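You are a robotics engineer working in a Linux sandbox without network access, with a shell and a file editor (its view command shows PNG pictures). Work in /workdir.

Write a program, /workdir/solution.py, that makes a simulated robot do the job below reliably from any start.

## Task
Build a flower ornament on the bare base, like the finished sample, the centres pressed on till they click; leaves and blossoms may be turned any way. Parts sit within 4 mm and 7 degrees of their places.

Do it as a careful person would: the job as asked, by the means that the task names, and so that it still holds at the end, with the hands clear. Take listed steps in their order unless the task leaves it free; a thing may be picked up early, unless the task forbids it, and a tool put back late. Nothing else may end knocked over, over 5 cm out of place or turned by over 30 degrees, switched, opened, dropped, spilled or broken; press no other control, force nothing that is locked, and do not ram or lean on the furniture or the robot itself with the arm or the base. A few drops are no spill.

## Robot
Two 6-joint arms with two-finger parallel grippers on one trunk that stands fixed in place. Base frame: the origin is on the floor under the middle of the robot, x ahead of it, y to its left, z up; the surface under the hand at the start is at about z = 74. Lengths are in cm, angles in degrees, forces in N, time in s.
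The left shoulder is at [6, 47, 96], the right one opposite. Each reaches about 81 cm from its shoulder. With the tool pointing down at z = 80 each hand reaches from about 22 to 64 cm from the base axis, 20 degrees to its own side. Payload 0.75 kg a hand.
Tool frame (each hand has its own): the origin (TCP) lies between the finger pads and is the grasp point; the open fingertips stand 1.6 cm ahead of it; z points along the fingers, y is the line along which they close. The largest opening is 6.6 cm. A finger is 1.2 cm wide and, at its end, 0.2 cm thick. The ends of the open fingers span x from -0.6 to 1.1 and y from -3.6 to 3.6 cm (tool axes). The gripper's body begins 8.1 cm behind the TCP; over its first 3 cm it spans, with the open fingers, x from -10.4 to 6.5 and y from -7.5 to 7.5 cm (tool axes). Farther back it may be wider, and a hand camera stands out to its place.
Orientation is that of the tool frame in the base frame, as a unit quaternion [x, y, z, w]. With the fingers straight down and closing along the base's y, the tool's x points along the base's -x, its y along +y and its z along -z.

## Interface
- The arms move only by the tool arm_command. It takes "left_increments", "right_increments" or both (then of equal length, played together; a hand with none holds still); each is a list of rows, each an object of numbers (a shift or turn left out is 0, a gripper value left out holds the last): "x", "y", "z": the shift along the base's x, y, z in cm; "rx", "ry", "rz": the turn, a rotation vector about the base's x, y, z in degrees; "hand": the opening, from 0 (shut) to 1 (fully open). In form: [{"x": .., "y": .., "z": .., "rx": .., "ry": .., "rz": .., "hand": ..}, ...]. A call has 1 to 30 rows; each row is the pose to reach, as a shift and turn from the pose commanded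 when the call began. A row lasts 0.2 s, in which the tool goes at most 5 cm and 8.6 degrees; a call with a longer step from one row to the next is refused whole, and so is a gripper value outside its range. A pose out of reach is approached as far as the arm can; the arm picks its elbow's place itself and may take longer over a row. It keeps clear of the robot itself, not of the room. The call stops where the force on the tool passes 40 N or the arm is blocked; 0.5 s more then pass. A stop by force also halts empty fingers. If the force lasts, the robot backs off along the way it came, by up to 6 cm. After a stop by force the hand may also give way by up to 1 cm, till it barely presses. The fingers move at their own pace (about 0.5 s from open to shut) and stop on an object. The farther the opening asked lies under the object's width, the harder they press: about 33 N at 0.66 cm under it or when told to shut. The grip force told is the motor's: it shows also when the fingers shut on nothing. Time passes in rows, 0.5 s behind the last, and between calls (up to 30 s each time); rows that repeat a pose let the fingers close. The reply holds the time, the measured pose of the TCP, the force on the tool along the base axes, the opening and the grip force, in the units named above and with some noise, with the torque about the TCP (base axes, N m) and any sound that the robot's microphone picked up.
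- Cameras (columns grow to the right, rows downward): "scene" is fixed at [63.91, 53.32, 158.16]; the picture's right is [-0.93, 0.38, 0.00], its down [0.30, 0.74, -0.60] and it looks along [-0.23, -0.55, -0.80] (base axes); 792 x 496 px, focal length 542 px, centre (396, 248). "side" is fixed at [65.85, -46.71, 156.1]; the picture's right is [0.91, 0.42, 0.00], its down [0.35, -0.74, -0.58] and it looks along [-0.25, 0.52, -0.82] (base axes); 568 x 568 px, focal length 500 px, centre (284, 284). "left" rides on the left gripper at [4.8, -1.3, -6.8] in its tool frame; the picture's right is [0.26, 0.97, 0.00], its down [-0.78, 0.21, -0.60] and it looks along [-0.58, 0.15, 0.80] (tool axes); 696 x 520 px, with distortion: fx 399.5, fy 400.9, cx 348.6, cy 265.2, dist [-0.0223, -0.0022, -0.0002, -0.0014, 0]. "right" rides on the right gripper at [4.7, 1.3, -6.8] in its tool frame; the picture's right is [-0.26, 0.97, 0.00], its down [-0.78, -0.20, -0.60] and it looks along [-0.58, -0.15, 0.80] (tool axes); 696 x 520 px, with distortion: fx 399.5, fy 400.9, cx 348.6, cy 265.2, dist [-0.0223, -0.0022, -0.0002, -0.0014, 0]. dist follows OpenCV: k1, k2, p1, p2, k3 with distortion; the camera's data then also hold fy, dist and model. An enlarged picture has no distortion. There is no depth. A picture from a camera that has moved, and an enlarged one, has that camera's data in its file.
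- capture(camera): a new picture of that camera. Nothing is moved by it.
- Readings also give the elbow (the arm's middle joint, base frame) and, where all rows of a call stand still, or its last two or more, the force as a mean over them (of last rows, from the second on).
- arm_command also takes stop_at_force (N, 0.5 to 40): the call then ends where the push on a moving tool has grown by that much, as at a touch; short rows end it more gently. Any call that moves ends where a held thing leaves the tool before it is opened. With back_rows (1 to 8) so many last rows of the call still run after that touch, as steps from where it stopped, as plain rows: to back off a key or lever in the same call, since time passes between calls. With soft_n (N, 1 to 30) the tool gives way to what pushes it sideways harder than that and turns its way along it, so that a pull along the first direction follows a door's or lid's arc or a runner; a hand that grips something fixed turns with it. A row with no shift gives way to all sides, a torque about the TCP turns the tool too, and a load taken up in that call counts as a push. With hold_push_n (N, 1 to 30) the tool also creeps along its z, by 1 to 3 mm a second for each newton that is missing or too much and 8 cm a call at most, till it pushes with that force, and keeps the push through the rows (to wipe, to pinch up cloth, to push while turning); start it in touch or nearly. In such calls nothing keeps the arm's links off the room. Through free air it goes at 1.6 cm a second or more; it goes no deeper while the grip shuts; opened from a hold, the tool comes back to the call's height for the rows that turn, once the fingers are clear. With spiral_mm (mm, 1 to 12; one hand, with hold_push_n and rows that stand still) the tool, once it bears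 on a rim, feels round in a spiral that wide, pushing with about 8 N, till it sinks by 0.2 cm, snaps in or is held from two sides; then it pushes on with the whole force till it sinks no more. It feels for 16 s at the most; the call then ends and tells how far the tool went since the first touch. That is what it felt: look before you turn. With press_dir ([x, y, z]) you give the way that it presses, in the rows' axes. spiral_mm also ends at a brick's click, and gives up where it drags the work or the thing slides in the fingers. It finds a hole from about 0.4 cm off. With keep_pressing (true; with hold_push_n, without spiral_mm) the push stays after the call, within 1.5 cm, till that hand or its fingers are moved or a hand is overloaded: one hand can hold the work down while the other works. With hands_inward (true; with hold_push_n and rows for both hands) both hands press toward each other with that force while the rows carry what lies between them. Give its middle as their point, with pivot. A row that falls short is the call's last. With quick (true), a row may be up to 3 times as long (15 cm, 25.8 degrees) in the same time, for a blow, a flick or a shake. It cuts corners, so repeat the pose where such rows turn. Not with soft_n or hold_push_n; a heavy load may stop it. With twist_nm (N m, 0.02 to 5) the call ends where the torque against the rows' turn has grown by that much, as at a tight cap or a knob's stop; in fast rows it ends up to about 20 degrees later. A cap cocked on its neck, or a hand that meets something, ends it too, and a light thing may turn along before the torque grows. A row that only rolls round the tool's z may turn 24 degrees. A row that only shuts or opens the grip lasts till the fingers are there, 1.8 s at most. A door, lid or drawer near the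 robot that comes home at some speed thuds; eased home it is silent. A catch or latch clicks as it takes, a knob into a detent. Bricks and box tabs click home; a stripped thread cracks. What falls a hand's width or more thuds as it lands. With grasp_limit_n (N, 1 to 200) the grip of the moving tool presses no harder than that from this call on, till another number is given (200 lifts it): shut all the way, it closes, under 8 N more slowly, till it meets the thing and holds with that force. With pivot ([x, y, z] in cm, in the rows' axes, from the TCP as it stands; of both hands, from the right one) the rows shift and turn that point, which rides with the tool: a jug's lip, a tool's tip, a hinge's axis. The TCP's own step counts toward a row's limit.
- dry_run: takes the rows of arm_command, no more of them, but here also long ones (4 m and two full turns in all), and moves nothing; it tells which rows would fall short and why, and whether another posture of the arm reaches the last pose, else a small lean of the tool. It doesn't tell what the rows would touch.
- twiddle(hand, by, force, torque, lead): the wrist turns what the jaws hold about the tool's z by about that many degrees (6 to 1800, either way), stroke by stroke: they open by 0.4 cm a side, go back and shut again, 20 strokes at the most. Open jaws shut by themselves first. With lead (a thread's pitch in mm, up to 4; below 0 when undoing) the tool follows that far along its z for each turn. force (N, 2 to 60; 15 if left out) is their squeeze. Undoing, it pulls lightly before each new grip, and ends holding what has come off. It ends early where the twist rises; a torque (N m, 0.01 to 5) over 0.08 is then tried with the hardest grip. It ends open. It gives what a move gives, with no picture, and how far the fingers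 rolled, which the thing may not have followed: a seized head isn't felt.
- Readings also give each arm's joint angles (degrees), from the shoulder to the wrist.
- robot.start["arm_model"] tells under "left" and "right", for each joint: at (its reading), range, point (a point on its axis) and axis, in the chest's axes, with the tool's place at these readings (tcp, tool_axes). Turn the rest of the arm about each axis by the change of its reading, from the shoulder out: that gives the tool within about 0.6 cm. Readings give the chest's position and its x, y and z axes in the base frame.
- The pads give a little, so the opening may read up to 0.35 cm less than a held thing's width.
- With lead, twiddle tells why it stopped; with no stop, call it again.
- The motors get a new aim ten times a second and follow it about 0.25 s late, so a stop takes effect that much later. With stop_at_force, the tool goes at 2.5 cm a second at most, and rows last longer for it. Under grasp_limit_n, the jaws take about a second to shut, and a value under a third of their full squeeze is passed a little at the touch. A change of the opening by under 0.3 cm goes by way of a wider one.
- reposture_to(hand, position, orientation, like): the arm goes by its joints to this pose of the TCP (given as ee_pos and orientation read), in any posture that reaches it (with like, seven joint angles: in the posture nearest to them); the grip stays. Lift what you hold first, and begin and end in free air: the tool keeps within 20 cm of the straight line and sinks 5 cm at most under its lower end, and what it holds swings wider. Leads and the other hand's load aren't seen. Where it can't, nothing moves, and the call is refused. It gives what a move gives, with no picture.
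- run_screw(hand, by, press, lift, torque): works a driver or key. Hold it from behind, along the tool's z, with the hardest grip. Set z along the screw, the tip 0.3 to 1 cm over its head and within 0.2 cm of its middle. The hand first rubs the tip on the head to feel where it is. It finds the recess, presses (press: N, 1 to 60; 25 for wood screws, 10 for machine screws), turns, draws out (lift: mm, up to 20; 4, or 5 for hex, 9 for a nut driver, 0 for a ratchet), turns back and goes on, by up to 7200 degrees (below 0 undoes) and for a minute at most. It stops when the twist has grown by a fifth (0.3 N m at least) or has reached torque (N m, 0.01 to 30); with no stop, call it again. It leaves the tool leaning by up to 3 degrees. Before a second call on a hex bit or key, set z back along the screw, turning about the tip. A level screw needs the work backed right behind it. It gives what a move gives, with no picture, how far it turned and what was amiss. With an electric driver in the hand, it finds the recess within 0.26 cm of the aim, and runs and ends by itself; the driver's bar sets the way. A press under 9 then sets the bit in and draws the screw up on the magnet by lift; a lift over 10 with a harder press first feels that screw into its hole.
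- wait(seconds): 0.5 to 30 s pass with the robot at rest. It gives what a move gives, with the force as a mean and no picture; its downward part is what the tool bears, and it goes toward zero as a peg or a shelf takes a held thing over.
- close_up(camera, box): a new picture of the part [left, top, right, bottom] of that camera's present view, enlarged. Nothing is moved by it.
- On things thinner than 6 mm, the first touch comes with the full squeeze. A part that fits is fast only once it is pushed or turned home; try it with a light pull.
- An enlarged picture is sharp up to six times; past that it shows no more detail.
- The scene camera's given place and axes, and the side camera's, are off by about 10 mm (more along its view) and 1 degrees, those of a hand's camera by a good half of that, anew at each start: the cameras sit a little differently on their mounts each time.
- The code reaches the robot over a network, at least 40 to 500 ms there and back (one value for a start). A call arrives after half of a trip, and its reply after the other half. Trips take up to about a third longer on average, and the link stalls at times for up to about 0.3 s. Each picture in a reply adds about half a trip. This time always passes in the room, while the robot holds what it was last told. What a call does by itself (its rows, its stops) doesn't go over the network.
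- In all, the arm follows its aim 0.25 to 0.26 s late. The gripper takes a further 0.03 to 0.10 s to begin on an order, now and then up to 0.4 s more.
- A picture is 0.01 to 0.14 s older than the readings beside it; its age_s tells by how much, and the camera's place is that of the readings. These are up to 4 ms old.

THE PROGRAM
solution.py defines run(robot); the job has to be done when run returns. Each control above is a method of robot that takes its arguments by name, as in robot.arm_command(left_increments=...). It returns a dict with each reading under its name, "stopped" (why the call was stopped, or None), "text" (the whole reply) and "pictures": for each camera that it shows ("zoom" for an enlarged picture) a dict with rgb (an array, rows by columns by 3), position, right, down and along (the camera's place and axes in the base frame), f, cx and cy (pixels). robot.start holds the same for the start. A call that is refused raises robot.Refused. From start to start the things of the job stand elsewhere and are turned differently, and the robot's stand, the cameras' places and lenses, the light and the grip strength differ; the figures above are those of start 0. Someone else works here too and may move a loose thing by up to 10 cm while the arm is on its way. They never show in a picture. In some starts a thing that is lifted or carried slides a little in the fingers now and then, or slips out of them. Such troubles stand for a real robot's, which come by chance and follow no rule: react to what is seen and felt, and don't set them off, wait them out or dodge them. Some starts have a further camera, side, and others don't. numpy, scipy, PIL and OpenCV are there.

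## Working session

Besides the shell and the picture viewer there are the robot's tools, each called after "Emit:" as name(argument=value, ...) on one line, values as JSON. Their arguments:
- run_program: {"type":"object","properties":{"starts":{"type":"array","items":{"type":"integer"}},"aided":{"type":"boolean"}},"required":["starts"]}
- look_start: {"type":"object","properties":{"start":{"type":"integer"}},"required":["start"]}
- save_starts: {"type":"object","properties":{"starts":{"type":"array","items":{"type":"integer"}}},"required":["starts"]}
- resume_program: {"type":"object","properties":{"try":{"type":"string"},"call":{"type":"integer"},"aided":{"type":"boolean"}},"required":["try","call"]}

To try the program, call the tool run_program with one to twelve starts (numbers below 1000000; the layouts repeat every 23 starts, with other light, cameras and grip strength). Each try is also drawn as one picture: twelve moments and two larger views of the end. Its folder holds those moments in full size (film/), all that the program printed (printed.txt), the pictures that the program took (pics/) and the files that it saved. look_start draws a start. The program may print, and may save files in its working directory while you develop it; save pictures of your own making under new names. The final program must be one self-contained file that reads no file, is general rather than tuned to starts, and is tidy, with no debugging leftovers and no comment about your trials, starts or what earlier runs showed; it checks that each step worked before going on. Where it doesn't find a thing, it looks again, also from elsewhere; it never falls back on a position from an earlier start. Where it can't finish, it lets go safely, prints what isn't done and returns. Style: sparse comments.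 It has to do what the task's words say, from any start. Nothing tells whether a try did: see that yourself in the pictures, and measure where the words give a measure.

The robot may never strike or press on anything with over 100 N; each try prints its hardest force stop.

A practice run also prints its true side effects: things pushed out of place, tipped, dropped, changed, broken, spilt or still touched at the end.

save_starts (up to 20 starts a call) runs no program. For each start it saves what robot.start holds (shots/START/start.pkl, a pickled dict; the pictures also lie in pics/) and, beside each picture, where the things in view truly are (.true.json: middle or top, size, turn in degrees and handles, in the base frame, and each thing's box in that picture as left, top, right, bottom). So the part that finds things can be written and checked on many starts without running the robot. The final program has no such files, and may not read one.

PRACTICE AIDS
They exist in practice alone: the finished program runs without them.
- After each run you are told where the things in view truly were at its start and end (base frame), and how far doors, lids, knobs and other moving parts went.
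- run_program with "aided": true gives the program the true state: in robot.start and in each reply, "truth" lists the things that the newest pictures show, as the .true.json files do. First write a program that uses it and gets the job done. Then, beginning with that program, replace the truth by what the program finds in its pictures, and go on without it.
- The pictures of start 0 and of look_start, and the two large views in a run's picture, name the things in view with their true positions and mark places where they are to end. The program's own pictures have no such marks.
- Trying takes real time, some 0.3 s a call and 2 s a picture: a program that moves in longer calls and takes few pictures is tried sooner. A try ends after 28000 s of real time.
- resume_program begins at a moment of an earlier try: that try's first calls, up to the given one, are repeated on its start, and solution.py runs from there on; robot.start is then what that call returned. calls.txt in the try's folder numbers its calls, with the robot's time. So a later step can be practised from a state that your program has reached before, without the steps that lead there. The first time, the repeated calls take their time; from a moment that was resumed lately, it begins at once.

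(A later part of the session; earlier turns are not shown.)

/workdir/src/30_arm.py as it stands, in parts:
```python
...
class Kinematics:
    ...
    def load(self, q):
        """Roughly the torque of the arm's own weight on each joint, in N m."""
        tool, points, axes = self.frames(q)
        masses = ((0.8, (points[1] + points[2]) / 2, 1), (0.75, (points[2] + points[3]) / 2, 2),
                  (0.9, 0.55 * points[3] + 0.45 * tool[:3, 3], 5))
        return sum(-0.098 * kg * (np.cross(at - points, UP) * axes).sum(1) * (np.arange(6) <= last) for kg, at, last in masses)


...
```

```bash
cd /workdir && cat dev.py; cat t13.py; cat t3.py t7.py
```

```text
import glob,json,pickle,sys,os
exec(''.join(open(f).read() for f in sorted(glob.glob('/workdir/src/*.py'))))
if 'run' not in globals(): run=None
exec(open('/workdir/devtail.py').read())
_LOG=sys.stdout
from mont import mont
def truth(s):
    T={}
    for k in (s%23,s%23+23):
      for f in glob.glob(f'/workdir/shots/{k}/pics/*.true.json'):
        for t in json.load(open(f))['things']: T[(t['name'],tuple(t['centre']))]=t
    return list(T.values())
def tbase(s):
    t=[t for t in truth(s) if 'base' in t['name']][0]; return pose(t['centre'][:2]+[74],yawed(t['yaw']))
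def u8(im): return np.clip(im*255,0,255).astype(np.uint8)[...,::-1].copy()
def records(d):
    f=open(d+'/rec.pkl','rb'); S=pickle.load(f); L=[]
    while True:
        try: L.append(pickle.load(f))
        except Exception: return S,L
class Replay:
    """Gives back the recorded replies of a run, in order; skips pictures that are not asked for."""
    class Refused(Exception): pass
    def __init__(self,d):
        self.d=d; self.start,self.L=records(d); self.i=0
        F=sorted(glob.glob(d+'/pics/*_zoom.png'),key=lambda f:int(os.path.basename(f).split('_')[0]))
        self.files=dict(zip([i for i,l in enumerate(self.L) if l[0]=='close_up'],F))
    def reply(self,i):
        r=self.L[i][2]; _STATE['calls']=i+1; _STATE['time']=r.get('time',_STATE['time'])
        if r.get('truth'): _STATE['truth']=r['truth']
        return dict(r,pictures={c:dict(p,rgb=cv2.imread(self.files[i])[...,::-1].copy()) for c,p in r['pictures'].items()})
    def __getattr__(self,name):
        def call(**kw):
            while self.L[self.i][0]!=name or self.L[self.i][1].get('camera')!=kw.get('camera'):
                assert self.L[self.i][0]=='close_up',(self.i,self.L[self.i][0],name)
                self.i+=1
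            self.i+=1
            return self.reply(self.i-1)
        return call
class Mock:
    class Refused(Exception): pass
    def __init__(self,s): self.start=pickle.load(open(f'/workdir/shots/{s}/start.pkl','rb'))
def plot(series,w=620,h=400,title=''):
    im=np.full((h,w,3),255,np.uint8); Y=np.concatenate([np.ravel(s) for s in series]); lo,hi=Y.min()-1e-6,Y.max()+1e-6; cols=[(0,0,0),(0,0,220),(0,160,0),(220,0,0),(0,180,220),(200,0,200),(180,180,0),(120,120,120)]
    st=10**np.floor(np.log10((hi-lo)/2))
    for g in np.arange(np.ceil(lo/st)*st,hi,st):
        y=int(h-10-(g-lo)/(hi-lo)*(h-30)); cv2.line(im,(0,y),(w,y),(225,225,225)); cv2.putText(im,'%g'%round(g,4),(2,y),0,.35,(0,0,0))
    for s,c in zip(series,cols):
        p=np.column_stack([np.linspace(30,w-5,len(s)),h-10-(np.array(s)-lo)/(hi-lo)*(h-30)]).astype(np.int32); cv2.polylines(im,[p],False,c,1,cv2.LINE_AA)
        for u in p: cv2.circle(im,tuple(u.tolist()),2,c,-1)
    cv2.putText(im,title,(60,14),0,.5,(0,0,0)); return im
def quiet():
    global _LOG,show
    _LOG=open('/dev/null','w'); show=lambda *a:None
from t7 import *
import dev
dev.quiet()
class FakeJob(Job):
    def move(self,part,way):
        pl=Planner(self.bench,part,way.to); ins,w=pl.grasp(way.hold,way.tilt); yaw=placement(pl.room(way.arm,w,way.to),ins,way.to)[1]
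        self.out.append('%s%s%d:%.1f%s'%(part.kind[0],way.arm.hand[0].upper(),way.tilt,way.merit,'' if way.to in self.seats else '>'))
        part.parent=way.to.host; part.local=way.to.local@pose(R=yawed(yaw)); part.handy=True
        if way.to in self.seats: part.seat,way.to.part=way.to,part
    def candidates(self,seat):
        P=[p for p in self.bench.parts if seat.takes(p)]
        if not P:
            p=Part(seat.kind,seat.colour,seat.local,seat.length); p.parent=seat.host; p.seat=seat; seat.part=p; self.bench.parts.append(p)
        return P
if __name__=='__main__':
  for s in map(int,sys.argv[1:]):
    b=fake2(s); t=time.time(); j=FakeJob(b); j.out=[]; j.build()
    print(s,'%.0fs'%(time.time()-t),' '.join(o for o in j.out if '>' in o or float(o.split(':')[1])<-2.5),'LEFT',[(str(p),p.T[:2,3].round().tolist()) for p in b.parts if p.seat is None and any(x.part is None and x.takes(p) and (x.after is None or x.after.part) for x in j.seats)],flush=True)
from dev import *
import time
def fake(s):
    b=Bench(Mock(s)); b.set_base(tbase(s)); n={'shortest':9.6,'short':11.6,'tall':13.6,'tallest':15.6}
    for a in b.arms:
        q=rest_posture(a); a.q=q; a.read=a.kin.forward(q)
    for t in truth(s):
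        w=t['name'].split(); T=pose(t['centre'][:2]+[74],yawed(t['yaw']))
        if 'stem' in w:
            b.parts.append(Part('stem','green',shifted(T,FOOT*UP),n[w[0]])); b.sockets.append(Body(T,shape=SOCKET))
        for k in SHAPES:
            if k in w: b.parts.append(Part(k,{'leaf':'green','centre':'yellow'}.get(k,w[0]),T))
    p=b.lenses['scene']; v=View(p,Body(camera_pose(p)),b.gain['scene'])
    G=[max((G,G@pose(R=yawed(180))),key=lambda G:bloom(v,G)) for G in slab_guesses(v)]; G=[g for g in G if g[0,3]>62 and abs(g[1,3])<30]
    if G: b.sample=ornament(G[0])
    return b
if __name__=='__main__':
  for s in map(int,sys.argv[1:]):
    b=fake(s); t=time.time(); out=[]
    for seat in seats_on(b.base):
        tag=''
        for leg in range(3):
            P=[p for p in b.parts if p.seat is None and (p.kind,p.colour,p.length)==(seat.kind,seat.colour,seat.length)]
            if not P: tag='?'; break
            W=[(Planner(b,p,seat).best(),p) for p in P]; W=[w for w in W if w[0]]
            if not W: tag+='NONE(%s)'%P[0].T[:2,3].round(); break
            (val,arm,hold,tilt,to),p=max(W,key=lambda w:w[0][0])
            pl=Planner(b,p,to); ins,w=pl.grasp(hold,tilt); yaw=placement(pl.room(arm,w,to),ins,to)[1]
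            tag+='%s%d:%.1f%s'%(arm.hand[0].upper(),tilt,val,'' if to is seat else '>')
            p.parent=to.host; p.local=to.local@pose(R=yawed(yaw))
            if to is seat: p.seat=seat; seat.part=p; break
        if seat.part is None:
            if P: b.parts.remove(P[0])
            p=Part(seat.kind,seat.colour,seat.local,seat.length); p.parent=seat.host; p.seat=seat; seat.part=p; b.parts.append(p)
        out.append(seat.kind[0]+' '+tag)
    print(s,'%.0fs'%(time.time()-t),' | '.join(out),flush=True)
from t3 import *
import os
def fake2(s):
    b=fake(s); d='runs/013_start%d/survey.pkl'%s
    if os.path.exists(d):
        for k,c,l,T,sc in pickle.load(open(d,'rb'))['parts']:
            if k=='centre' and sc>0.55 and T[1,3]>-15 and not b.lying_at(T[:3,3]): b.parts.append(Part(k,c,T))
    return b
if __name__=='__main__':
  for s in map(int,sys.argv[1:]):
    b=fake2(s); t=time.time(); out=[]
    for p in b.loose():
        if not p.flat: continue
        b.planned=[]; now=max(Planner(b,p,None).takings(),key=lambda w:w[0],default=None)
        b.planned=ornament(b.base.T)[1:]; late=max(Planner(b,p,None).takings(),key=lambda w:w[0],default=None)
        f=lambda w:'-' if w is None else '%s%d:%.1f'%(w[1].hand[0].upper(),w[3],w[0])
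        if late is None or late[0]<-2: out.append('%s(%.0f,%.0f) %s/%s'%(p.kind[0],*p.T[:2,3],f(now),f(late)))
    print(s,'%.0fs'%(time.time()-t),' | '.join(out),flush=True)
```

View /workdir/start0/pics/000_scene.png

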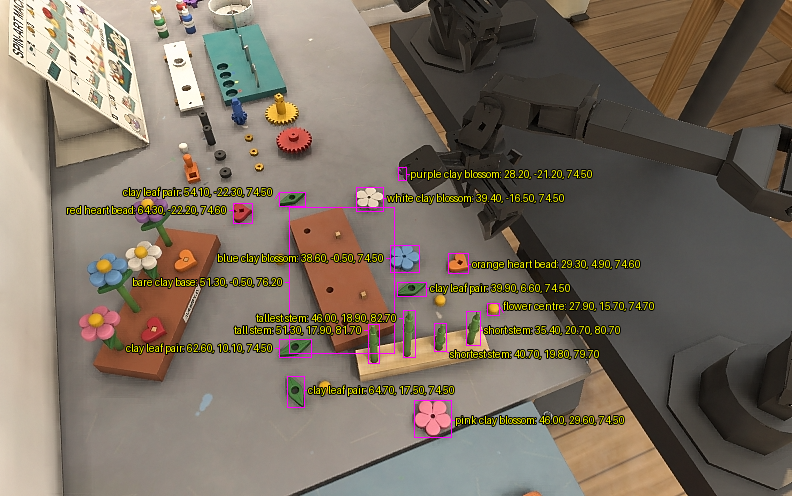

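```bash
cd /workdir && ls runs | tr '\n' ' '; echo; cat runs/020_start0/log.txt | grep -v "spot\|  stem\|  left\|register" | head -120 | cut -c1-220
```

```text
002_start1 004_start0 005_start0 006_start0 006_start12 006_start4 006_start9 007_start0 007_start10 007_start12 008_start0 008_start10 009_start0 009_start10 010_start0 010_start10 011_start0 012_start0 013_start1 013_start10 013_start11 013_start2 013_start3 013_start4 013_start5 013_start6 013_start7 013_start8 013_start9 014_start0 015_start0 015_start3 016_start12 016_start3 017_start3 018_start3 019_start0 019_start12 019_start3 019_start5 020_start0 020_start1 020_start10 020_start2 020_start3 020_start4 020_start5 020_start6 020_start8 020_start9 021_start0 021_start2 021_start3 021_start5 021_start6 021_start8 
[5 6] slab scene [52.72 -1.64 74.46] -90.31 0.72 86.72 0.00
[6 6] slab scene [83.04 -8.08 74.97] -120.86 0.68 92.36 0.83
[7 6] slab side [51.54  0.16 73.13] -90.21 0.99 79.35 0.00
[8 6] slab side [81.89 -6.18 73.18] -120.69 0.73 92.04 0.85
[9 6] slab side [42.91 10.05 71.32] -3.50 0.10 86.26 0.00
[17 21]   fingers 1.00
[25 35]   fingers 1.00
[25 35] fix [ 0.24 -0.23  0.   -3.05  0.48  1.13  0.03  0.    0.46  0.19] [ 0.59  0.14 -0.98] [ 0.35 -0.41  0.4 ]
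[34 52]   fingers 1.00
[42 69]   fingers 1.00
[42 69] fix [ 0.94 -0.08  0.1  -0.83 -1.95 -1.55  0.01  0.    0.01 -0.05] [-0.07 -0.19 -1.03] [-0.75  0.13 -0.02]
[45 73] part the 11.6 cm stem [35.29 20.99] 1.49 0.92
[45 73] part the 13.6 cm stem [51.28 18.51] 0.81 0.85
[45 73] part the 15.6 cm stem [45.93 19.43] -10.85 0.81
[45 73] part the 9.6 cm stem [40.62 20.28] 1.53 0.80
[45 73] part the pink blossom [45.68 30.02] -4.28 0.91
[45 73] part the red heart [ 64.83 -21.24] -100.48 0.81
[45 73] part the orange heart [29.5   5.26] -145.97 0.99
[45 73] part the green leaf [ 54.5  -21.29] 11.90 0.83
[45 73] part the green leaf [39.98  7.14] 2.40 1.00
[45 73] part the yellow centre [36.09 11.17] 5.96 1.00
[45 73] part the yellow centre [60.42 -7.38] -7.11 0.86
[45 73] part the blue blossom [38.72  0.09] 15.04 0.83
[45 73] part the green leaf [62.69 10.85] 6.60 0.90
[45 73] part the green leaf [64.64 18.21] -80.17 0.92
[45 73] part the yellow centre [60.06 19.27] 6.99 0.94
[45 73] part the purple blossom [ 28.65 -20.41] -21.83 0.85
[45 73] part the white blossom [ 39.8  -16.22] 25.36 0.95
[45 73] part the yellow centre [27.92 15.58] -10.25 0.95
[45 73] MOVE the red heart [ 64.83 -21.24  73.96] -1.28 right (138, -0.39, -0.0) 32 to the red heart
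[47 89]   locate heart [ 64.81 -21.49  73.95] -100.45 1.00 15.25 1.00 anchor [-0.11  0.02 -0.14]
[49 93]   locate heart [ 64.78 -21.52  73.95] -100.57 1.00 15.22 1.00 anchor [-0.09  0.02 -0.11]
[51 97]   at part [ 0.03 -0.12 -0.01]
[52 99]   width 3.56 3.67
[54 101]   hold 3.56 [-0.04 -0.1   0.13 -0.4   0.31  0.41] 1.00 12.63
[56 106]   hold 3.56 [ 0.03 -0.02  0.01 -0.04 -0.74 -0.52] 0.93 12.65
[57 106]   sight right [ 0.94 12.71] 11.94 [0.66 0.92] [ 2.95 16.56] True off [-0.39 -0.13  2.97] hand [ 0.01 -0.    0.   -0.01 -0.07 -0.08] lean [0. 0.]
[59 110]   sight left [1.   4.92] 4.92 [0.79 1.  ] [ 3.12 12.82] True off [-0.46  0.03  2.96] hand [-0.07  0.1  -0.05  0.4   0.14 -0.19] lean [0. 0.]
[60 113]   dip 0.65 [0.16 0.21 0.85] trim [-0.18  0.13 -0.17] [0.6 0.2 0.9]
[61 113]   sight right [ 0.98 12.69] 12.38 [0.86 0.93] [ 1.45 14.59] True off [0.24 0.26 1.94] hand [-0.07  0.09 -0.05  0.34  0.18 -0.53] lean [0. 0.]
[62 113]   sight left [1.   8.53] 8.53 [0.89 1.  ] [ 1.99 13.81] True off [0.24 0.27 1.95] hand [-0.07  0.09 -0.05  0.32  0.16 -0.23] lean [0. 0.]
[63 117]   dip 0.50 [0.33 0.   0.26] trim [-0.18  0.29 -0.05] [-0.7 -2.6  1.5]
[64 120]   dip -0.60 [-0.04  0.31  0.07] trim [-0.34  0.27 -0.05] [ 0.2 -1.   4.2]
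[65 122]   dip -0.60 [-0.04 -0.12 -0.41] trim [-0.28  0.25 -0.05] [ 0.  -1.3  2.6]
[66 124]   dip -1.45 [-0.12 -0.04 -1.04] trim [-0.26  0.19 -0.05] [-4.7 -6.   2.9]
[67 126]   dip -1.45 [-0.12 -0.04 -1.04] trim [-0.24  0.13 -0.05] [-6.9 -7.6  2.9]
[71 130]   inspect 0.99 12.50 0.04 lean [-0.19  0.26] [0. 0.] [(0.9832784817913782, 12.497551054075007), (0.9934476127851011, 11.48290381451864)]
[71 130] MOVE the orange heart [29.5   5.26 73.98] -0.70 right (138, -0.39, -0.0) 26 to the orange heart
[73 136]   locate heart [29.31  5.14 73.98] -145.47 1.00 15.54 1.00 anchor [-0.04  0.01 -0.04]
[75 139]   locate heart [29.31  5.15 73.98] -145.70 1.00 15.90 1.00 anchor [-0.05  0.01 -0.05]
[78 145]   at part [ 0.06 -0.02  0.01]
[79 146]   width 3.54 3.67
[81 149]   hold 3.54 [-0.1  -0.03  0.07 -0.51  0.81 -0.54] 1.00 13.02
[83 153]   hold 3.55 [ 0.02 -0.05  0.02 -0.66  0.17  0.44] 0.95 13.03
[84 153]   sight right [ 0.95 13.02] 12.41 [0.62 1.  ] [ 2.97 30.32] True off [-0.06  0.    2.8 ] hand [ 0.01 -0.01  0.01 -0.14  0.03  0.13] lean [0. 0.]
[86 159]   sight left [ 1.   10.64] 10.59 [0.83 1.  ] [ 3.09 24.78] True off [-0.17  0.13  2.69] hand [-0.09  0.12 -0.08  0.57 -0.12 -0.11] lean [0. 0.]
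[87 162]   dip 0.65 [-0.1  -0.06  0.81] trim [ 0.05 -0.08 -0.13] [ 0.3 -1.   1.1]
[88 162]   sight right [ 0.91 13.11] 11.99 [0.43 1.  ] [ 0.98 33.1 ] True off [ 0.   -0.01  1.96] hand [-0.09  0.11 -0.08  0.62 -0.06 -0.13] lean [0. 0.]
[89 162]   sight left [ 0.99 10.02] 9.93 [0.47 1.  ] [ 1.79 22.26] True off [ 0.01 -0.01  1.99] hand [-0.08  0.11 -0.08  0.69 -0.18 -0.04] lean [0. 0.]
[90 165]   dip 0.50 [-0.04 -0.07  0.64] trim [ 0.09 -0.1  -0.22] [0.3 0.9 1.1]
[91 168]   dip -0.60 [-0.12 -0.04 -0.44] trim [ 0.11 -0.16 -0.22] [1.5 0.1 1.3]
[92 170]   dip -1.45 [-0.15 -0.02 -1.12] trim [ 0.12 -0.24 -0.22] [-3.3 -1.5  6.5]
[96 174]   inspect 0.77 14.41 0.05 lean [-0.97  0.31] [0. 0.] [(0.6618421850792068, 14.408827731089236), (0.8875689844111859, 12.734863366413158)]
[96 174] MOVE the yellow centre [60.42 -7.38 74.  ] -4.23 right (24, 0.0, 0.0) 26 to [30.  7. 74.]
[98 181]   locate centre [60.55 -7.7  73.98] -4.58 0.84 6.48 0.84 anchor [-0.13  0.03 -0.27]
[100 185]   locate centre [60.58 -7.7  73.98] -3.29 1.00 6.47 1.00 anchor [-0.13  0.03 -0.28]
[102 189]   at part [-0.06 -0.03 -0.02]
[103 190]   width 1.79 1.88
[105 192]   hold 1.79 [ 0.02  0.07  0.11  0.15 -0.91 -0.71] 1.00 4.43
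[107 199]   hold 1.79 [ 0.01  0.    0.    0.1  -0.24 -0.78] 1.00 4.43
[110 205] MOVE the green leaf [62.69 10.85 74.  ] -2.91 left (-14, 0.0, -0.16000000000000003) 32 to [32. -7. 74.]
[112 212]   locate leaf [62.66 10.74 74.  ] 5.87 0.98 14.25 0.98 anchor [0.   0.01 0.01]
[114 215]   locate leaf [62.63 10.77 74.  ] 6.14 0.99 13.84 0.99 anchor [0.   0.01 0.01]
[115 218]   at part [-0.08 -0.13 -0.01]
[116 220]   width 2.22 2.32
[118 222]   hold 2.22 [ 0.03 -0.13 -0.01 -0.33 -0.12 -0.37] 0.97 11.08
[121 231]   hold 2.22 [-0.01 -0.01  0.   -0.39 -0.05 -0.17] 1.00 11.07
[124 237] MOVE the 9.6 cm stem [40.62 20.28 74.86] -0.21 left (84, 0.0, 0.0) 47 to the 9.6 cm stem
[126 243]   locate stem [41.   20.35 74.85] -0.55 1.00 15.44 0.80 anchor [-0.11  0.04 -0.11]
[128 246]   locate stem [40.96 20.31 74.85] 3.00 0.97 15.43 0.78 anchor [-0.09  0.03 -0.09]
[130 251]   at part [ 0.   -0.06 -0.05]
[131 252]   width 1.09 1.17
[133 255]   hold 1.09 [ 0.03  0.16 -0.02  1.35  0.55  3.44] 0.83 17.69
[136 264]   hold 1.09 [ 0.02 -0.05  0.    0.05 -0.17  1.87] 0.89 17.91
[137 264]   sight left [ 0.89 17.77] 6.37 [1.] [19.46] True off [-0.02 -0.09  4.01] hand [ 0.    0.01 -0.   -0.01 -0.02 -0.14] lean [0. 0.]
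[138 264]   sight side [ 0.98 11.17] 4.87 [1.] [41.04] True off [ 0.03 -0.08  3.94] hand [-0.   -0.04 -0.01 -1.13  0.1   0.47] lean [0. 0.]
[139 268]   dip 0.65 [ 0.04 -0.08  0.55] trim [0.06 0.03 0.09] [ 0.8 -0.8  0.8]
[140 268]   sight left [ 0.89 17.76] 6.36 [1.] [23.86] True off [ 0.04 -0.14  2.67] hand [-0.   -0.05 -0.01 -1.08  0.07  0.2 ] lean [0. 0.]
[141 268]   sight side [ 0.99 11.06] 4.93 [1.] [40.54] True off [ 0.06 -0.14  2.67] hand [ 0.   -0.04 -0.01 -1.01  0.05 -0.24] lean [0. 0.]
[142 271]   dip 0.50 [-0.1   0.16  0.47] trim [-0.01 -0.01  0.1 ] [0.4 0.6 0.9]
[143 274]   dip -0.60 [-0.03  0.05 -0.58] trim [-0.04 -0.03  0.1 ] [-1.   0.1  0.8]
[144 276]   dip -1.78 [-0.04  0.04 -1.78] trim [-0.06 -0.05  0.1 ] [-1.   0.3  1.4]
[145 278]   dip -2.35 [-0.03  0.03 -2.23] trim [-0.07 -0.06  0.1 ] [-1.   0.   0.9]
[149 282]   inspect 1.00 13.13 -0.11 lean [-0.21  0.19] [0. 0.] [(1.0, 13.133289975321448), (1.0, 9.250314857772178)]
[149 282] MOVE the green leaf [32.08 -7.11 74.  ] -0.11 right (180, 0.0, -0.0) 32 to the leaf on the 9.6 cm stem
[152 294]   locate leaf [32.19 -7.36 73.99] -1.01 1.00 13.17 1.00 anchor [-0.07 -0.02 -0.09]
[154 297]   locate leaf [32.26 -7.39 73.99] -1.03 1.00 13.56 1.00 anchor [-0.07 -0.03 -0.08]
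[156 302]   at part [ 0.06  0.1  -0.12]
[157 303]   width 2.23 2.30
[159 305]   hold 2.23 [-0.16 -0.09  0.09  0.01 -0.23 -0.06] 1.00 10.83
[161 312]   hold 2.23 [-0.02 -0.01 -0.02 -0.55  0.01  0.22] 0.92 10.77
[162 312]   sight right [ 0.93 10.77] 9.99 [1.] [9.24] True off [0.11 0.12 6.8 ] hand [-0.   -0.   -0.   -0.14  0.02  0.02] lean [-0.06 -0.03]
[163 312]   sight scene [ 0.93 10.54] 9.83 [1.] [10.69] True off [-0.02  0.16  6.79] hand [ 0.06 -0.01  0.03  0.14 -0.24 -0.13] lean [-2.6  -0.65]
[164 316]   dip 2.54 [-0.06 -0.    2.52] trim [-0.04 -0.04  0.01] [-1.4 -0.3  1.3]
[165 316]   sight right [ 0.88 10.7 ] 9.46 [0.99] [8.57] True off [-0.07  0.08  5.42] hand [ 0.06 -0.01  0.03 -0.07 -0.2  -0.1 ] lean [-2.52 -0.5 ]
[166 316]   sight scene [ 0.89 10.67] 9.50 [1.] [8.32] True off [-0.1   0.08  5.39] hand [ 0.05 -0.01  0.03  0.18 -0.17 -0.15] lean [-2.61 -0.54]
[167 320]   dip 0.50 [-0.13 -0.01  0.62] trim [-0.09 -0.09 -0.05] [ 0.3 -0.6  0.5]
[168 322]   dip -0.60 [ 0.   -0.19 -0.64] trim [-0.03 -0.16 -0.05] [ 0.4 -0.7  0.5]
[169 324]   dip -1.84 [-0.02 -0.21 -1.77] trim [ 0.03 -0.24 -0.05] [ 0.4 -0.3  1.9]
[170 326]   dip -2.97 [-0.07 -0.17 -2.74] trim [ 0.07 -0.33 -0.05] [-1.   0.2  3.1]
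[171 328]   dip -3.22 [-0.11 -0.16 -2.75] trim [ 0.08 -0.42 -0.05] [-0.6 -2.4  4. ]
[173 330]   straighten [ 0.26 -0.16 -0.  ] [ 0.13 -0.18 -0.03]
[177 335]   inspect 0.95 11.09 -0.07 lean [0.21 0.68] [-2.33 -0.34] [(1.0, 3.4027509695181544), (0.9291220718727257, 11.091942993436671)]
[177 335] MOVE the white blossom [ 39.8  -16.22  74.05] -0.01 right (252, -0.57, 0.0) 26 to the blossom on the 9.6 cm stem
[179 341]   locate blossom [ 39.89 -15.98  74.04] 25.26 0.67 19.21 0.67 anchor [-0.07 -0.01 -0.09]
[181 344]   locate blossom [ 39.88 -15.94  74.04] 25.31 0.81 19.40 0.81 anchor [-0.08 -0.01 -0.09]
[184 350]   at part [-0.05  0.12  0.03]
[185 351]   width 5.49 5.57
[187 354]   hold 5.49 [ 0.07 -0.09  0.17  0.46 -0.71 -0.67] 0.82 16.67
[189 360]   hold 5.49 [ 0.02  0.    0.    0.14 -0.15  0.01] 0.75 16.53
```

```bash
cd /workdir && ls runs/020_start0 && grep -h "  ! " runs/020_*/log.txt | grep -v "snap" | cut -c1-260 | head -20; tail -5 runs/020_start0/printed.txt; ls runs/020_start0/*.json runs/020_start0/*.txt; cat > chk.py <<'EOF'
import pickle,sys,glob,numpy as np
def records(d):
    f=open(d+'/rec.pkl','rb'); S=pickle.load(f); L=[]
    while True:
        try: L.append(pickle.load(f))
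        except Exception: return S,L
H={'white':(3.5,2.3),'pink':(-10.5,2.3),'purple':(10.5,2.7),'blue':(-3.5,2.7)}
for d in sys.argv[1:]:
    S,L=records(d); last={}
    for name,kw,r in L:
        for t in r.get('truth') or []: last[t['name']]=(t,r['time'])
    b=[t for n,(t,_) in last.items() if 'bare' in n][0]; a=np.radians(b['yaw']); R=np.array([[np.cos(a),-np.sin(a)],[np.sin(a),np.cos(a)]])
    out=[]
    for c,h in H.items():
        t,tm=last[c+' clay blossom']; out.append('%s %s'%(c,np.round((np.array(t['centre'][:2])-b['centre'][:2])@R-h,2)))
    print(d,*out)
EOF
python3 chk.py runs/020_*
```

```text
calls.txt
dbg
film
film.png
log.txt
pics
printed.txt
rec.pkl
solution.py
[498 904]   ! right None heard: pop 1.77
[243 429]   ! left stopped in row 10 (left hand): the held thing left the tool; the commanded pose is now the measured one stopped in row 10 (left hand): the held thing left the tool; the commanded pose is now the measured one 0.00
[532 853]   ! left None heard: pop 1.74
[266 494]   ! right None heard: pop 1.76
[212 348]   ! right None heard: pop 1.74
The ornament is finished.
runs/020_start0/calls.txt
runs/020_start0/log.txt
runs/020_start0/printed.txtls: cannot access 'runs/020_start0/*.json': No such file or directory
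Traceback (most recent call last):
  File "/workdir/chk.py", line 11, in <module>
    for t in r.get('truth') or []: last[t['name']]=(t,r['time'])
                                                      ~^^^^^^^^
KeyError: 'time'
```

```bash
cd /workdir && sed -i "s/(t,r\['time'\])/(t,r.get('time'))/" chk.py && python3 chk.py runs/020_*; grep -B12 -A12 "heard: pop" runs/020_start0/log.txt | cut -c1-200; grep -c "snap" runs/020_*/log.txt; grep -h "snap" runs/020_start0/log.txt | head -5
```

```text
runs/020_start0 white [0.2 0.1] pink [-0.1 -0.2] purple [0.  0.2] blue [ 0.2 -0.1]
runs/020_start1 white [-0.16  0.14] pink [0.01 0.07] purple [0.13 0.15] blue [-0.1   0.06]
runs/020_start10 white [ 0.1 -0. ] pink [0.  0.1] purple [ 0.  -0.1] blue [ 11.1 -15.5]
runs/020_start2 white [-0.1  0.2] pink [0.1 0.1] purple [-0.2  0.1] blue [ 0.  -0.1]
runs/020_start3 white [0.01 0.14] pink [ 0.16 -0.23] purple [ 0.09 -0.18] blue [ 0.22 -0.  ]
runs/020_start4 white [-0.16  0.04] pink [-0.16 -0.01] purple [-0.15  0.02] blue [ 17.35 -17.04]
runs/020_start5 white [-0.16  0.14] pink [0.04 0.18] purple [ 0.05 -0.08] blue [-0.15  0.06]
runs/020_start6 white [-0.04  0.16] pink [0.06 0.02] purple [0.05 0.18] blue [-0.14 -0.16]
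runs/020_start8 white [0.2 0. ] pink [0.1 0.2] purple [-0.1  0.1] blue [ 0.  -0.2]
runs/020_start9 white [ 22.02 -14.86] pink [-0.05  0.22] purple [4.3  8.86] blue [ 14.48 -24.31]
[479 879]   dip -0.60 [-0.1  -0.11 -0.33] trim [-0.21  0.14 -0.09] [1.4 0.2 0.9]
[480 880]   dip -1.10 [ 0.11 -0.17 -0.56] trim [-0.29  0.09 -0.09] [1.  0.2 3.2]
[481 882]   dip -1.10 [ 0.18 -0.17 -0.58] trim [-0.38  0.01 -0.09] [1.3 2.  5.6]
[482 883]   press 7 [ 54.01 -10.34  89.55] [-0.5 -0.2 12.2]
[483 885]   press 11 [ 54.05 -10.28  89.55] [-0.5  0.  17.3]
[484 886]   press 15 [ 53.95 -10.33  89.58] [-1.1 -0.9 19.2]
[485 887]   press 20 [ 53.94 -10.32  89.57] [-0.5 -0.5 23.9]
[494 898]   press 15 [ 53.85 -10.49  89.56] [ 1.1  2.7 13.3]
[495 900]   press 20 [ 53.85 -10.53  89.54] [ 0.2  1.7 18.5]
[496 901]   press 25 [ 53.81 -10.53  89.53] [-1.4  0.1 24.3]
[497 902]   ! right None heard: snap 1.77
[497 902]   press 30 [ 53.8  -10.49  89.52] [-0.7  0.1 28.4]
[498 904]   ! right None heard: pop 1.77
[499 905]   straighten [ 0.22 -0.11 -0.  ] [-0.02 -0.02 -0.04]
[503 908]   inspect 1.00 6.51 0.19 lean [-0.3  -0.83] [-0.13  0.23] [(1.0, 6.509034237204554), (1.0, 6.308332209263877)]
[503 908] MOVE the 15.6 cm stem [45.93 19.43 74.85] -0.06 left (84, 0.0, 0.0) 38 to the 15.6 cm stem
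[506 918]   locate stem [46.25 19.54 74.84] -4.77 1.00 24.26 0.78 anchor [-0.04  0.03 -0.08]
[508 922]   locate stem [46.22 19.53 74.84] -3.85 0.99 17.07 0.54 anchor [-0.03  0.02 -0.07]
[509 924]   at part [-0.01  0.05 -0.15]
[510 926]   width 1.07 1.17
[512 929]   hold 1.06 [ 0.09 -0.01 -0.06 -0.19 -0.15  0.9 ] 0.89 17.79
[514 936]   hold 1.06 [ 0.02 -0.02 -0.01 -0.08 -0.09  0.31] 0.91 17.69
[515 936]   sight left [ 0.91 17.7 ] 0.00 [1.] [9.31] True off [-0.06  0.04  3.76] hand [ 0.   -0.02 -0.   -0.09 -0.    0.13] lean [0. 0.]
[517 939]   sight right [ 1.   27.88] 7.01 [0.93] [32.31] True off [-0.06  0.1   3.62] hand [-0.   -0.02 -0.   -0.11  0.01  0.21] lean [0. 0.]
[519 944]   sight right [ 0.92 18.1 ] 4.32 [0.95] [45.53] True off [-0.04  0.1   3.56] hand [-0.01 -0.08 -0.01 -0.5   0.05 -0.23] lean [0. 0.]
runs/020_start0/log.txt:4
runs/020_start1/log.txt:2
runs/020_start10/log.txt:3
runs/020_start2/log.txt:4
runs/020_start3/log.txt:4
runs/020_start4/log.txt:3
runs/020_start5/log.txt:4
runs/020_start6/log.txt:4
runs/020_start8/log.txt:4
runs/020_start9/log.txt:1
[223 419]   ! right None heard: snap 1.76
[331 619]   ! left None heard: snap 1.81
[497 902]   ! right None heard: snap 1.77
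[605 1092]   ! left None heard: snap 1.75
```

```bash
cd /workdir && grep -l "heard: pop" runs/020_*/log.txt; for s in 0 1 2 3 4 5 6 8 9 10; do echo "== $s"; grep  "snap\|pop\|no click\|  press" runs/020_start$s/log.txt | awk '{ if ($3=="press") printf "p%s ", $4; else printf "[%s %s] ", $1, $(NF-1) }'; echo; cat runs/020_start$s/printed.txt | tail -4; done; cat > chk2.py <<'EOF'
import pickle,sys,glob,numpy as np
from chk import records
EOF
python3 - <<'EOF'
import pickle,numpy as np
def records(d):
    f=open(d+'/rec.pkl','rb'); S=pickle.load(f); L=[]
    while True:
        try: L.append(pickle.load(f))
        except Exception: return S,L
S,L=records('/workdir/runs/020_start0')
for i in list(range(478,506)):
    n,kw,r=L[i]
    T=[(t['name'][:14],t['centre']) for t in r.get('truth') or [] if ('centre' in t['name'] or 'purple' in t['name'] or t['name'].startswith('tall ')) and abs(t['centre'][1]+10.5)<2 and t['centre'][2]>76]
    print(i+1,n,r.get('right_ee_pos'),r.get('right_contact_force'),r.get('right_opening'),T,[l for l in r['text'].splitlines() if 'heard' in l])
EOF
```

```text
runs/020_start0/log.txt
runs/020_start2/log.txt
runs/020_start4/log.txt
runs/020_start5/log.txt
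== 0
[[223 snap] [[331 snap] p7 p11 p15 p20 p15 p20 p25 [[497 snap] p30 [[498 pop] [[605 snap] p7 
The ornament is finished.
== 1
[[354 snap] [[456 snap] p7 
Trying again: the yellow centre is something else.
Trying again: the yellow centre is something else.
Trying again: the yellow centre is something else.
Not done: the centre on the 13.6 cm stem, the centre on the 15.6 cm stem.
== 2
[[219 snap] [[316 snap] [[419 snap] [[531 snap] p7 [[532 pop] 
The ornament is finished.
== 3
[[266 snap] p7 [[402 snap] [[522 snap] [[640 snap] p7 
Trying again: the green leaf is not where it was.
The ornament is finished.
== 4
[[264 snap] p7 [[266 pop] [[364 snap] [[485 snap] p7 
Trying again: the green leaf is not where it was.
Trying again: the green leaf is not in the fingers.
Trying again: the green leaf is not in the fingers.
Not done: the leaf on the 15.6 cm stem, the blossom on the 15.6 cm stem, the centre on the 15.6 cm stem.
== 5
p7 [[211 snap] p11 [[212 pop] [[319 snap] p7 [[467 snap] [[575 snap] 
The ornament is finished.
== 6
[[224 snap] [[324 snap] [[448 snap] [[619 snap] p7 
Trying again: the green leaf is not in the fingers.
The ornament is finished.
== 8
[[232 snap] [[346 snap] [[508 snap] p7 [[628 snap] 
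Trying again: the green leaf is not where it was.
The ornament is finished.
== 9
[[430 snap] p7 
Trying again: the green leaf is not in the fingers.
Trying again: the green leaf is not in the fingers.
Trying again: the 13.6 cm stem is not where it was.
Not done: the 9.6 cm stem, the leaf on the 9.6 cm stem, the blossom on the 9.6 cm stem, the centre on the 9.6 cm stem, the 13.6 cm stem, the leaf on the 13.6 cm stem, the blossom on the 13.6 cm stem, the centre on the 13.6 cm stem, the 15.6 cm stem, the leaf on the 15.6 cm stem, the blossom on the 15.6 cm stem, the centre on the 15.6 cm stem.
== 10
[[203 snap] p7 [[365 snap] [[490 snap] p7 
Trying again: the left arm was stopped: stopped in row 10 (left hand): the held thing left the tool; the commanded pose is now the measured one.
Not done: the leaf on the 15.6 cm stem, the blossom on the 15.6 cm stem, the centre on the 15.6 cm stem.
479 arm_command [54.18, -11.75, 89.6] [1.4, 0.2, 0.9] 1.73 [('tall stem', [54.0, -11.0, 81.8]), ('purple clay bl', [54.1, -11.0, 87.2]), ('flower centre', [54.1, -11.1, 88.9])] []
480 arm_command [54.26, -11.57, 89.37] [1.0, 0.2, 3.2] 1.73 [('tall stem', [54.1, -10.9, 81.8]), ('purple clay bl', [54.2, -10.8, 87.2]), ('flower centre', [54.1, -10.9, 88.7])] []
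481 arm_command [54.27, -11.5, 89.34] [1.3, 2.0, 5.6] 1.73 [('tall stem', [54.1, -10.9, 81.8]), ('purple clay bl', [54.2, -10.7, 87.2]), ('flower centre', [54.1, -10.8, 88.7])] []
482 arm_command [54.15, -11.52, 89.3] [-0.5, -0.2, 12.2] 1.73 [('tall stem', [54.0, -10.9, 81.8]), ('purple clay bl', [54.1, -10.8, 87.2]), ('flower centre', [54.0, -10.8, 88.6])] []
483 arm_command [54.19, -11.46, 89.3] [-0.5, 0.0, 17.3] 1.73 [('tall stem', [54.0, -10.9, 81.8]), ('purple clay bl', [54.1, -10.7, 87.2]), ('flower centre', [54.0, -10.8, 88.6])] []
484 arm_command [54.09, -11.5, 89.33] [-1.1, -0.9, 19.2] 1.73 [('tall stem', [54.0, -10.9, 81.8]), ('purple clay bl', [54.0, -10.7, 87.2]), ('flower centre', [53.9, -10.8, 88.6])] []
485 arm_command [54.08, -11.49, 89.32] [-0.5, -0.5, 23.9] 1.73 [('tall stem', [53.9, -10.9, 81.8]), ('purple clay bl', [54.0, -10.7, 87.2]), ('flower centre', [53.9, -10.8, 88.6])] []
486 arm_command [54.13, -11.43, 89.33] [-0.9, -1.0, 5.9] 1.73 [('tall stem', [54.0, -10.9, 81.8]), ('purple clay bl', [54.1, -10.7, 87.2]), ('flower centre', [54.0, -10.8, 88.6])] []
487 arm_command [54.12, -11.41, 89.35] [-0.3, -2.2, 3.4] 3.17 [('tall stem', [54.0, -10.9, 81.8]), ('purple clay bl', [54.1, -10.7, 87.2]), ('flower centre', [54.0, -10.7, 88.6])] []
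488 arm_command [54.13, -11.55, 89.4] [-2.8, -2.3, 0.8] 3.12 [('tall stem', [54.0, -11.0, 81.8]), ('purple clay bl', [54.1, -10.9, 87.2]), ('flower centre', [54.0, -10.9, 88.6])] []
489 arm_command [54.3, -11.63, 89.37] [3.6, 2.7, 0.5] 3.12 [('tall stem', [54.1, -11.0, 81.8]), ('purple clay bl', [54.2, -11.0, 87.3]), ('flower centre', [54.1, -11.1, 88.6])] []
490 arm_command [54.02, -11.78, 89.34] [0.6, 0.4, 1.4] 3.13 [('tall stem', [53.9, -11.1, 81.8]), ('purple clay bl', [53.9, -11.2, 87.3]), ('flower centre', [53.8, -11.3, 88.6])] []
491 arm_command [54.29, -11.53, 89.37] [-3.6, -3.0, 0.9] 3.12 [('tall stem', [54.0, -11.0, 81.8]), ('purple clay bl', [54.2, -10.9, 87.3]), ('flower centre', [54.1, -11.0, 88.6])] []
492 arm_command [54.18, -11.65, 89.38] [3.6, 3.9, 1.2] 3.12 [('tall stem', [54.0, -11.0, 81.8]), ('purple clay bl', [54.1, -11.0, 87.3]), ('flower centre', [54.0, -11.1, 88.6])] []
493 arm_command [54.07, -11.69, 89.36] [0.6, 0.0, 1.2] 1.77 [('tall stem', [53.9, -11.0, 81.8]), ('purple clay bl', [54.0, -11.0, 87.2]), ('flower centre', [53.8, -11.1, 88.6])] []
494 arm_command [53.98, -11.65, 89.32] [1.1, 2.7, 13.3] 1.77 [('tall stem', [53.8, -11.0, 81.8]), ('purple clay bl', [53.9, -10.9, 87.2]), ('flower centre', [53.7, -11.0, 88.6])] []
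495 arm_command [53.98, -11.69, 89.3] [0.2, 1.7, 18.5] 1.77 [('tall stem', [53.8, -11.0, 81.8]), ('purple clay bl', [53.9, -11.0, 87.2]), ('flower centre', [53.7, -11.0, 88.6])] []
496 arm_command [53.94, -11.69, 89.29] [-1.4, 0.1, 24.3] 1.77 [('tall stem', [53.8, -11.0, 81.7]), ('purple clay bl', [53.8, -11.0, 87.2]), ('flower centre', [53.6, -11.0, 88.5])] []
497 arm_command [53.93, -11.65, 89.28] [-0.7, 0.1, 28.4] 1.77 [('tall stem', [53.8, -11.0, 81.7]), ('purple clay bl', [53.8, -10.9, 87.2]), ('flower centre', [53.6, -11.0, 88.5])] ['heard: snap']
498 arm_command [53.97, -11.67, 89.37] [0.0, -0.1, -0.1] 1.77 [('tall stem', [53.9, -11.0, 81.8]), ('purple clay bl', [53.9, -11.0, 87.3]), ('flower centre', [53.7, -11.0, 88.6])] ['heard: pop']
499 arm_command [54.21, -11.76, 89.41] [-2.8, -2.6, -0.9] 1.77 [('tall stem', [54.0, -11.1, 81.8]), ('purple clay bl', [54.1, -11.1, 87.3]), ('flower centre', [53.9, -11.2, 88.7])] []
500 arm_command [54.32, -11.68, 89.49] [0.2, 0.5, 1.5] 3.25 [('tall stem', [54.0, -11.0, 81.8]), ('purple clay bl', [54.1, -10.9, 87.3]), ('flower centre', [54.0, -10.9, 88.6])] []
501 arm_command [54.24, -11.72, 91.73] [0.6, 0.1, -1.3] 3.25 [('tall stem', [54.0, -11.0, 81.8]), ('purple clay bl', [54.2, -11.0, 87.2]), ('flower centre', [54.0, -11.0, 88.6])] []
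502 close_up None None None [('tall stem', [54.0, -11.0, 81.8]), ('purple clay bl', [54.2, -11.0, 87.2]), ('flower centre', [54.0, -11.0, 88.6])] []
503 close_up None None None [('tall stem', [54.0, -11.0, 81.8]), ('purple clay bl', [54.2, -11.0, 87.2]), ('flower centre', [54.0, -11.0, 88.6])] []
504 arm_command [54.31, -11.71, 92.2] [0.5, 0.2, -1.7] 3.25 [('tall stem', [54.0, -11.0, 81.8]), ('purple clay bl', [54.2, -11.0, 87.2]), ('flower centre', [54.0, -11.0, 88.6])] []
505 arm_command [54.32, -11.71, 92.23] [0.6, 1.2, -0.5] 3.25 [('tall stem', [54.0, -11.0, 81.8]), ('purple clay bl', [54.2, -11.0, 87.2]), ('flower centre', [54.0, -11.0, 88.6])] []
506 close_up None None None [('tall stem', [54.0, -11.0, 81.8]), ('purple clay bl', [54.2, -11.0, 87.2]), ('flower centre', [54.0, -11.0, 88.6])] []
```

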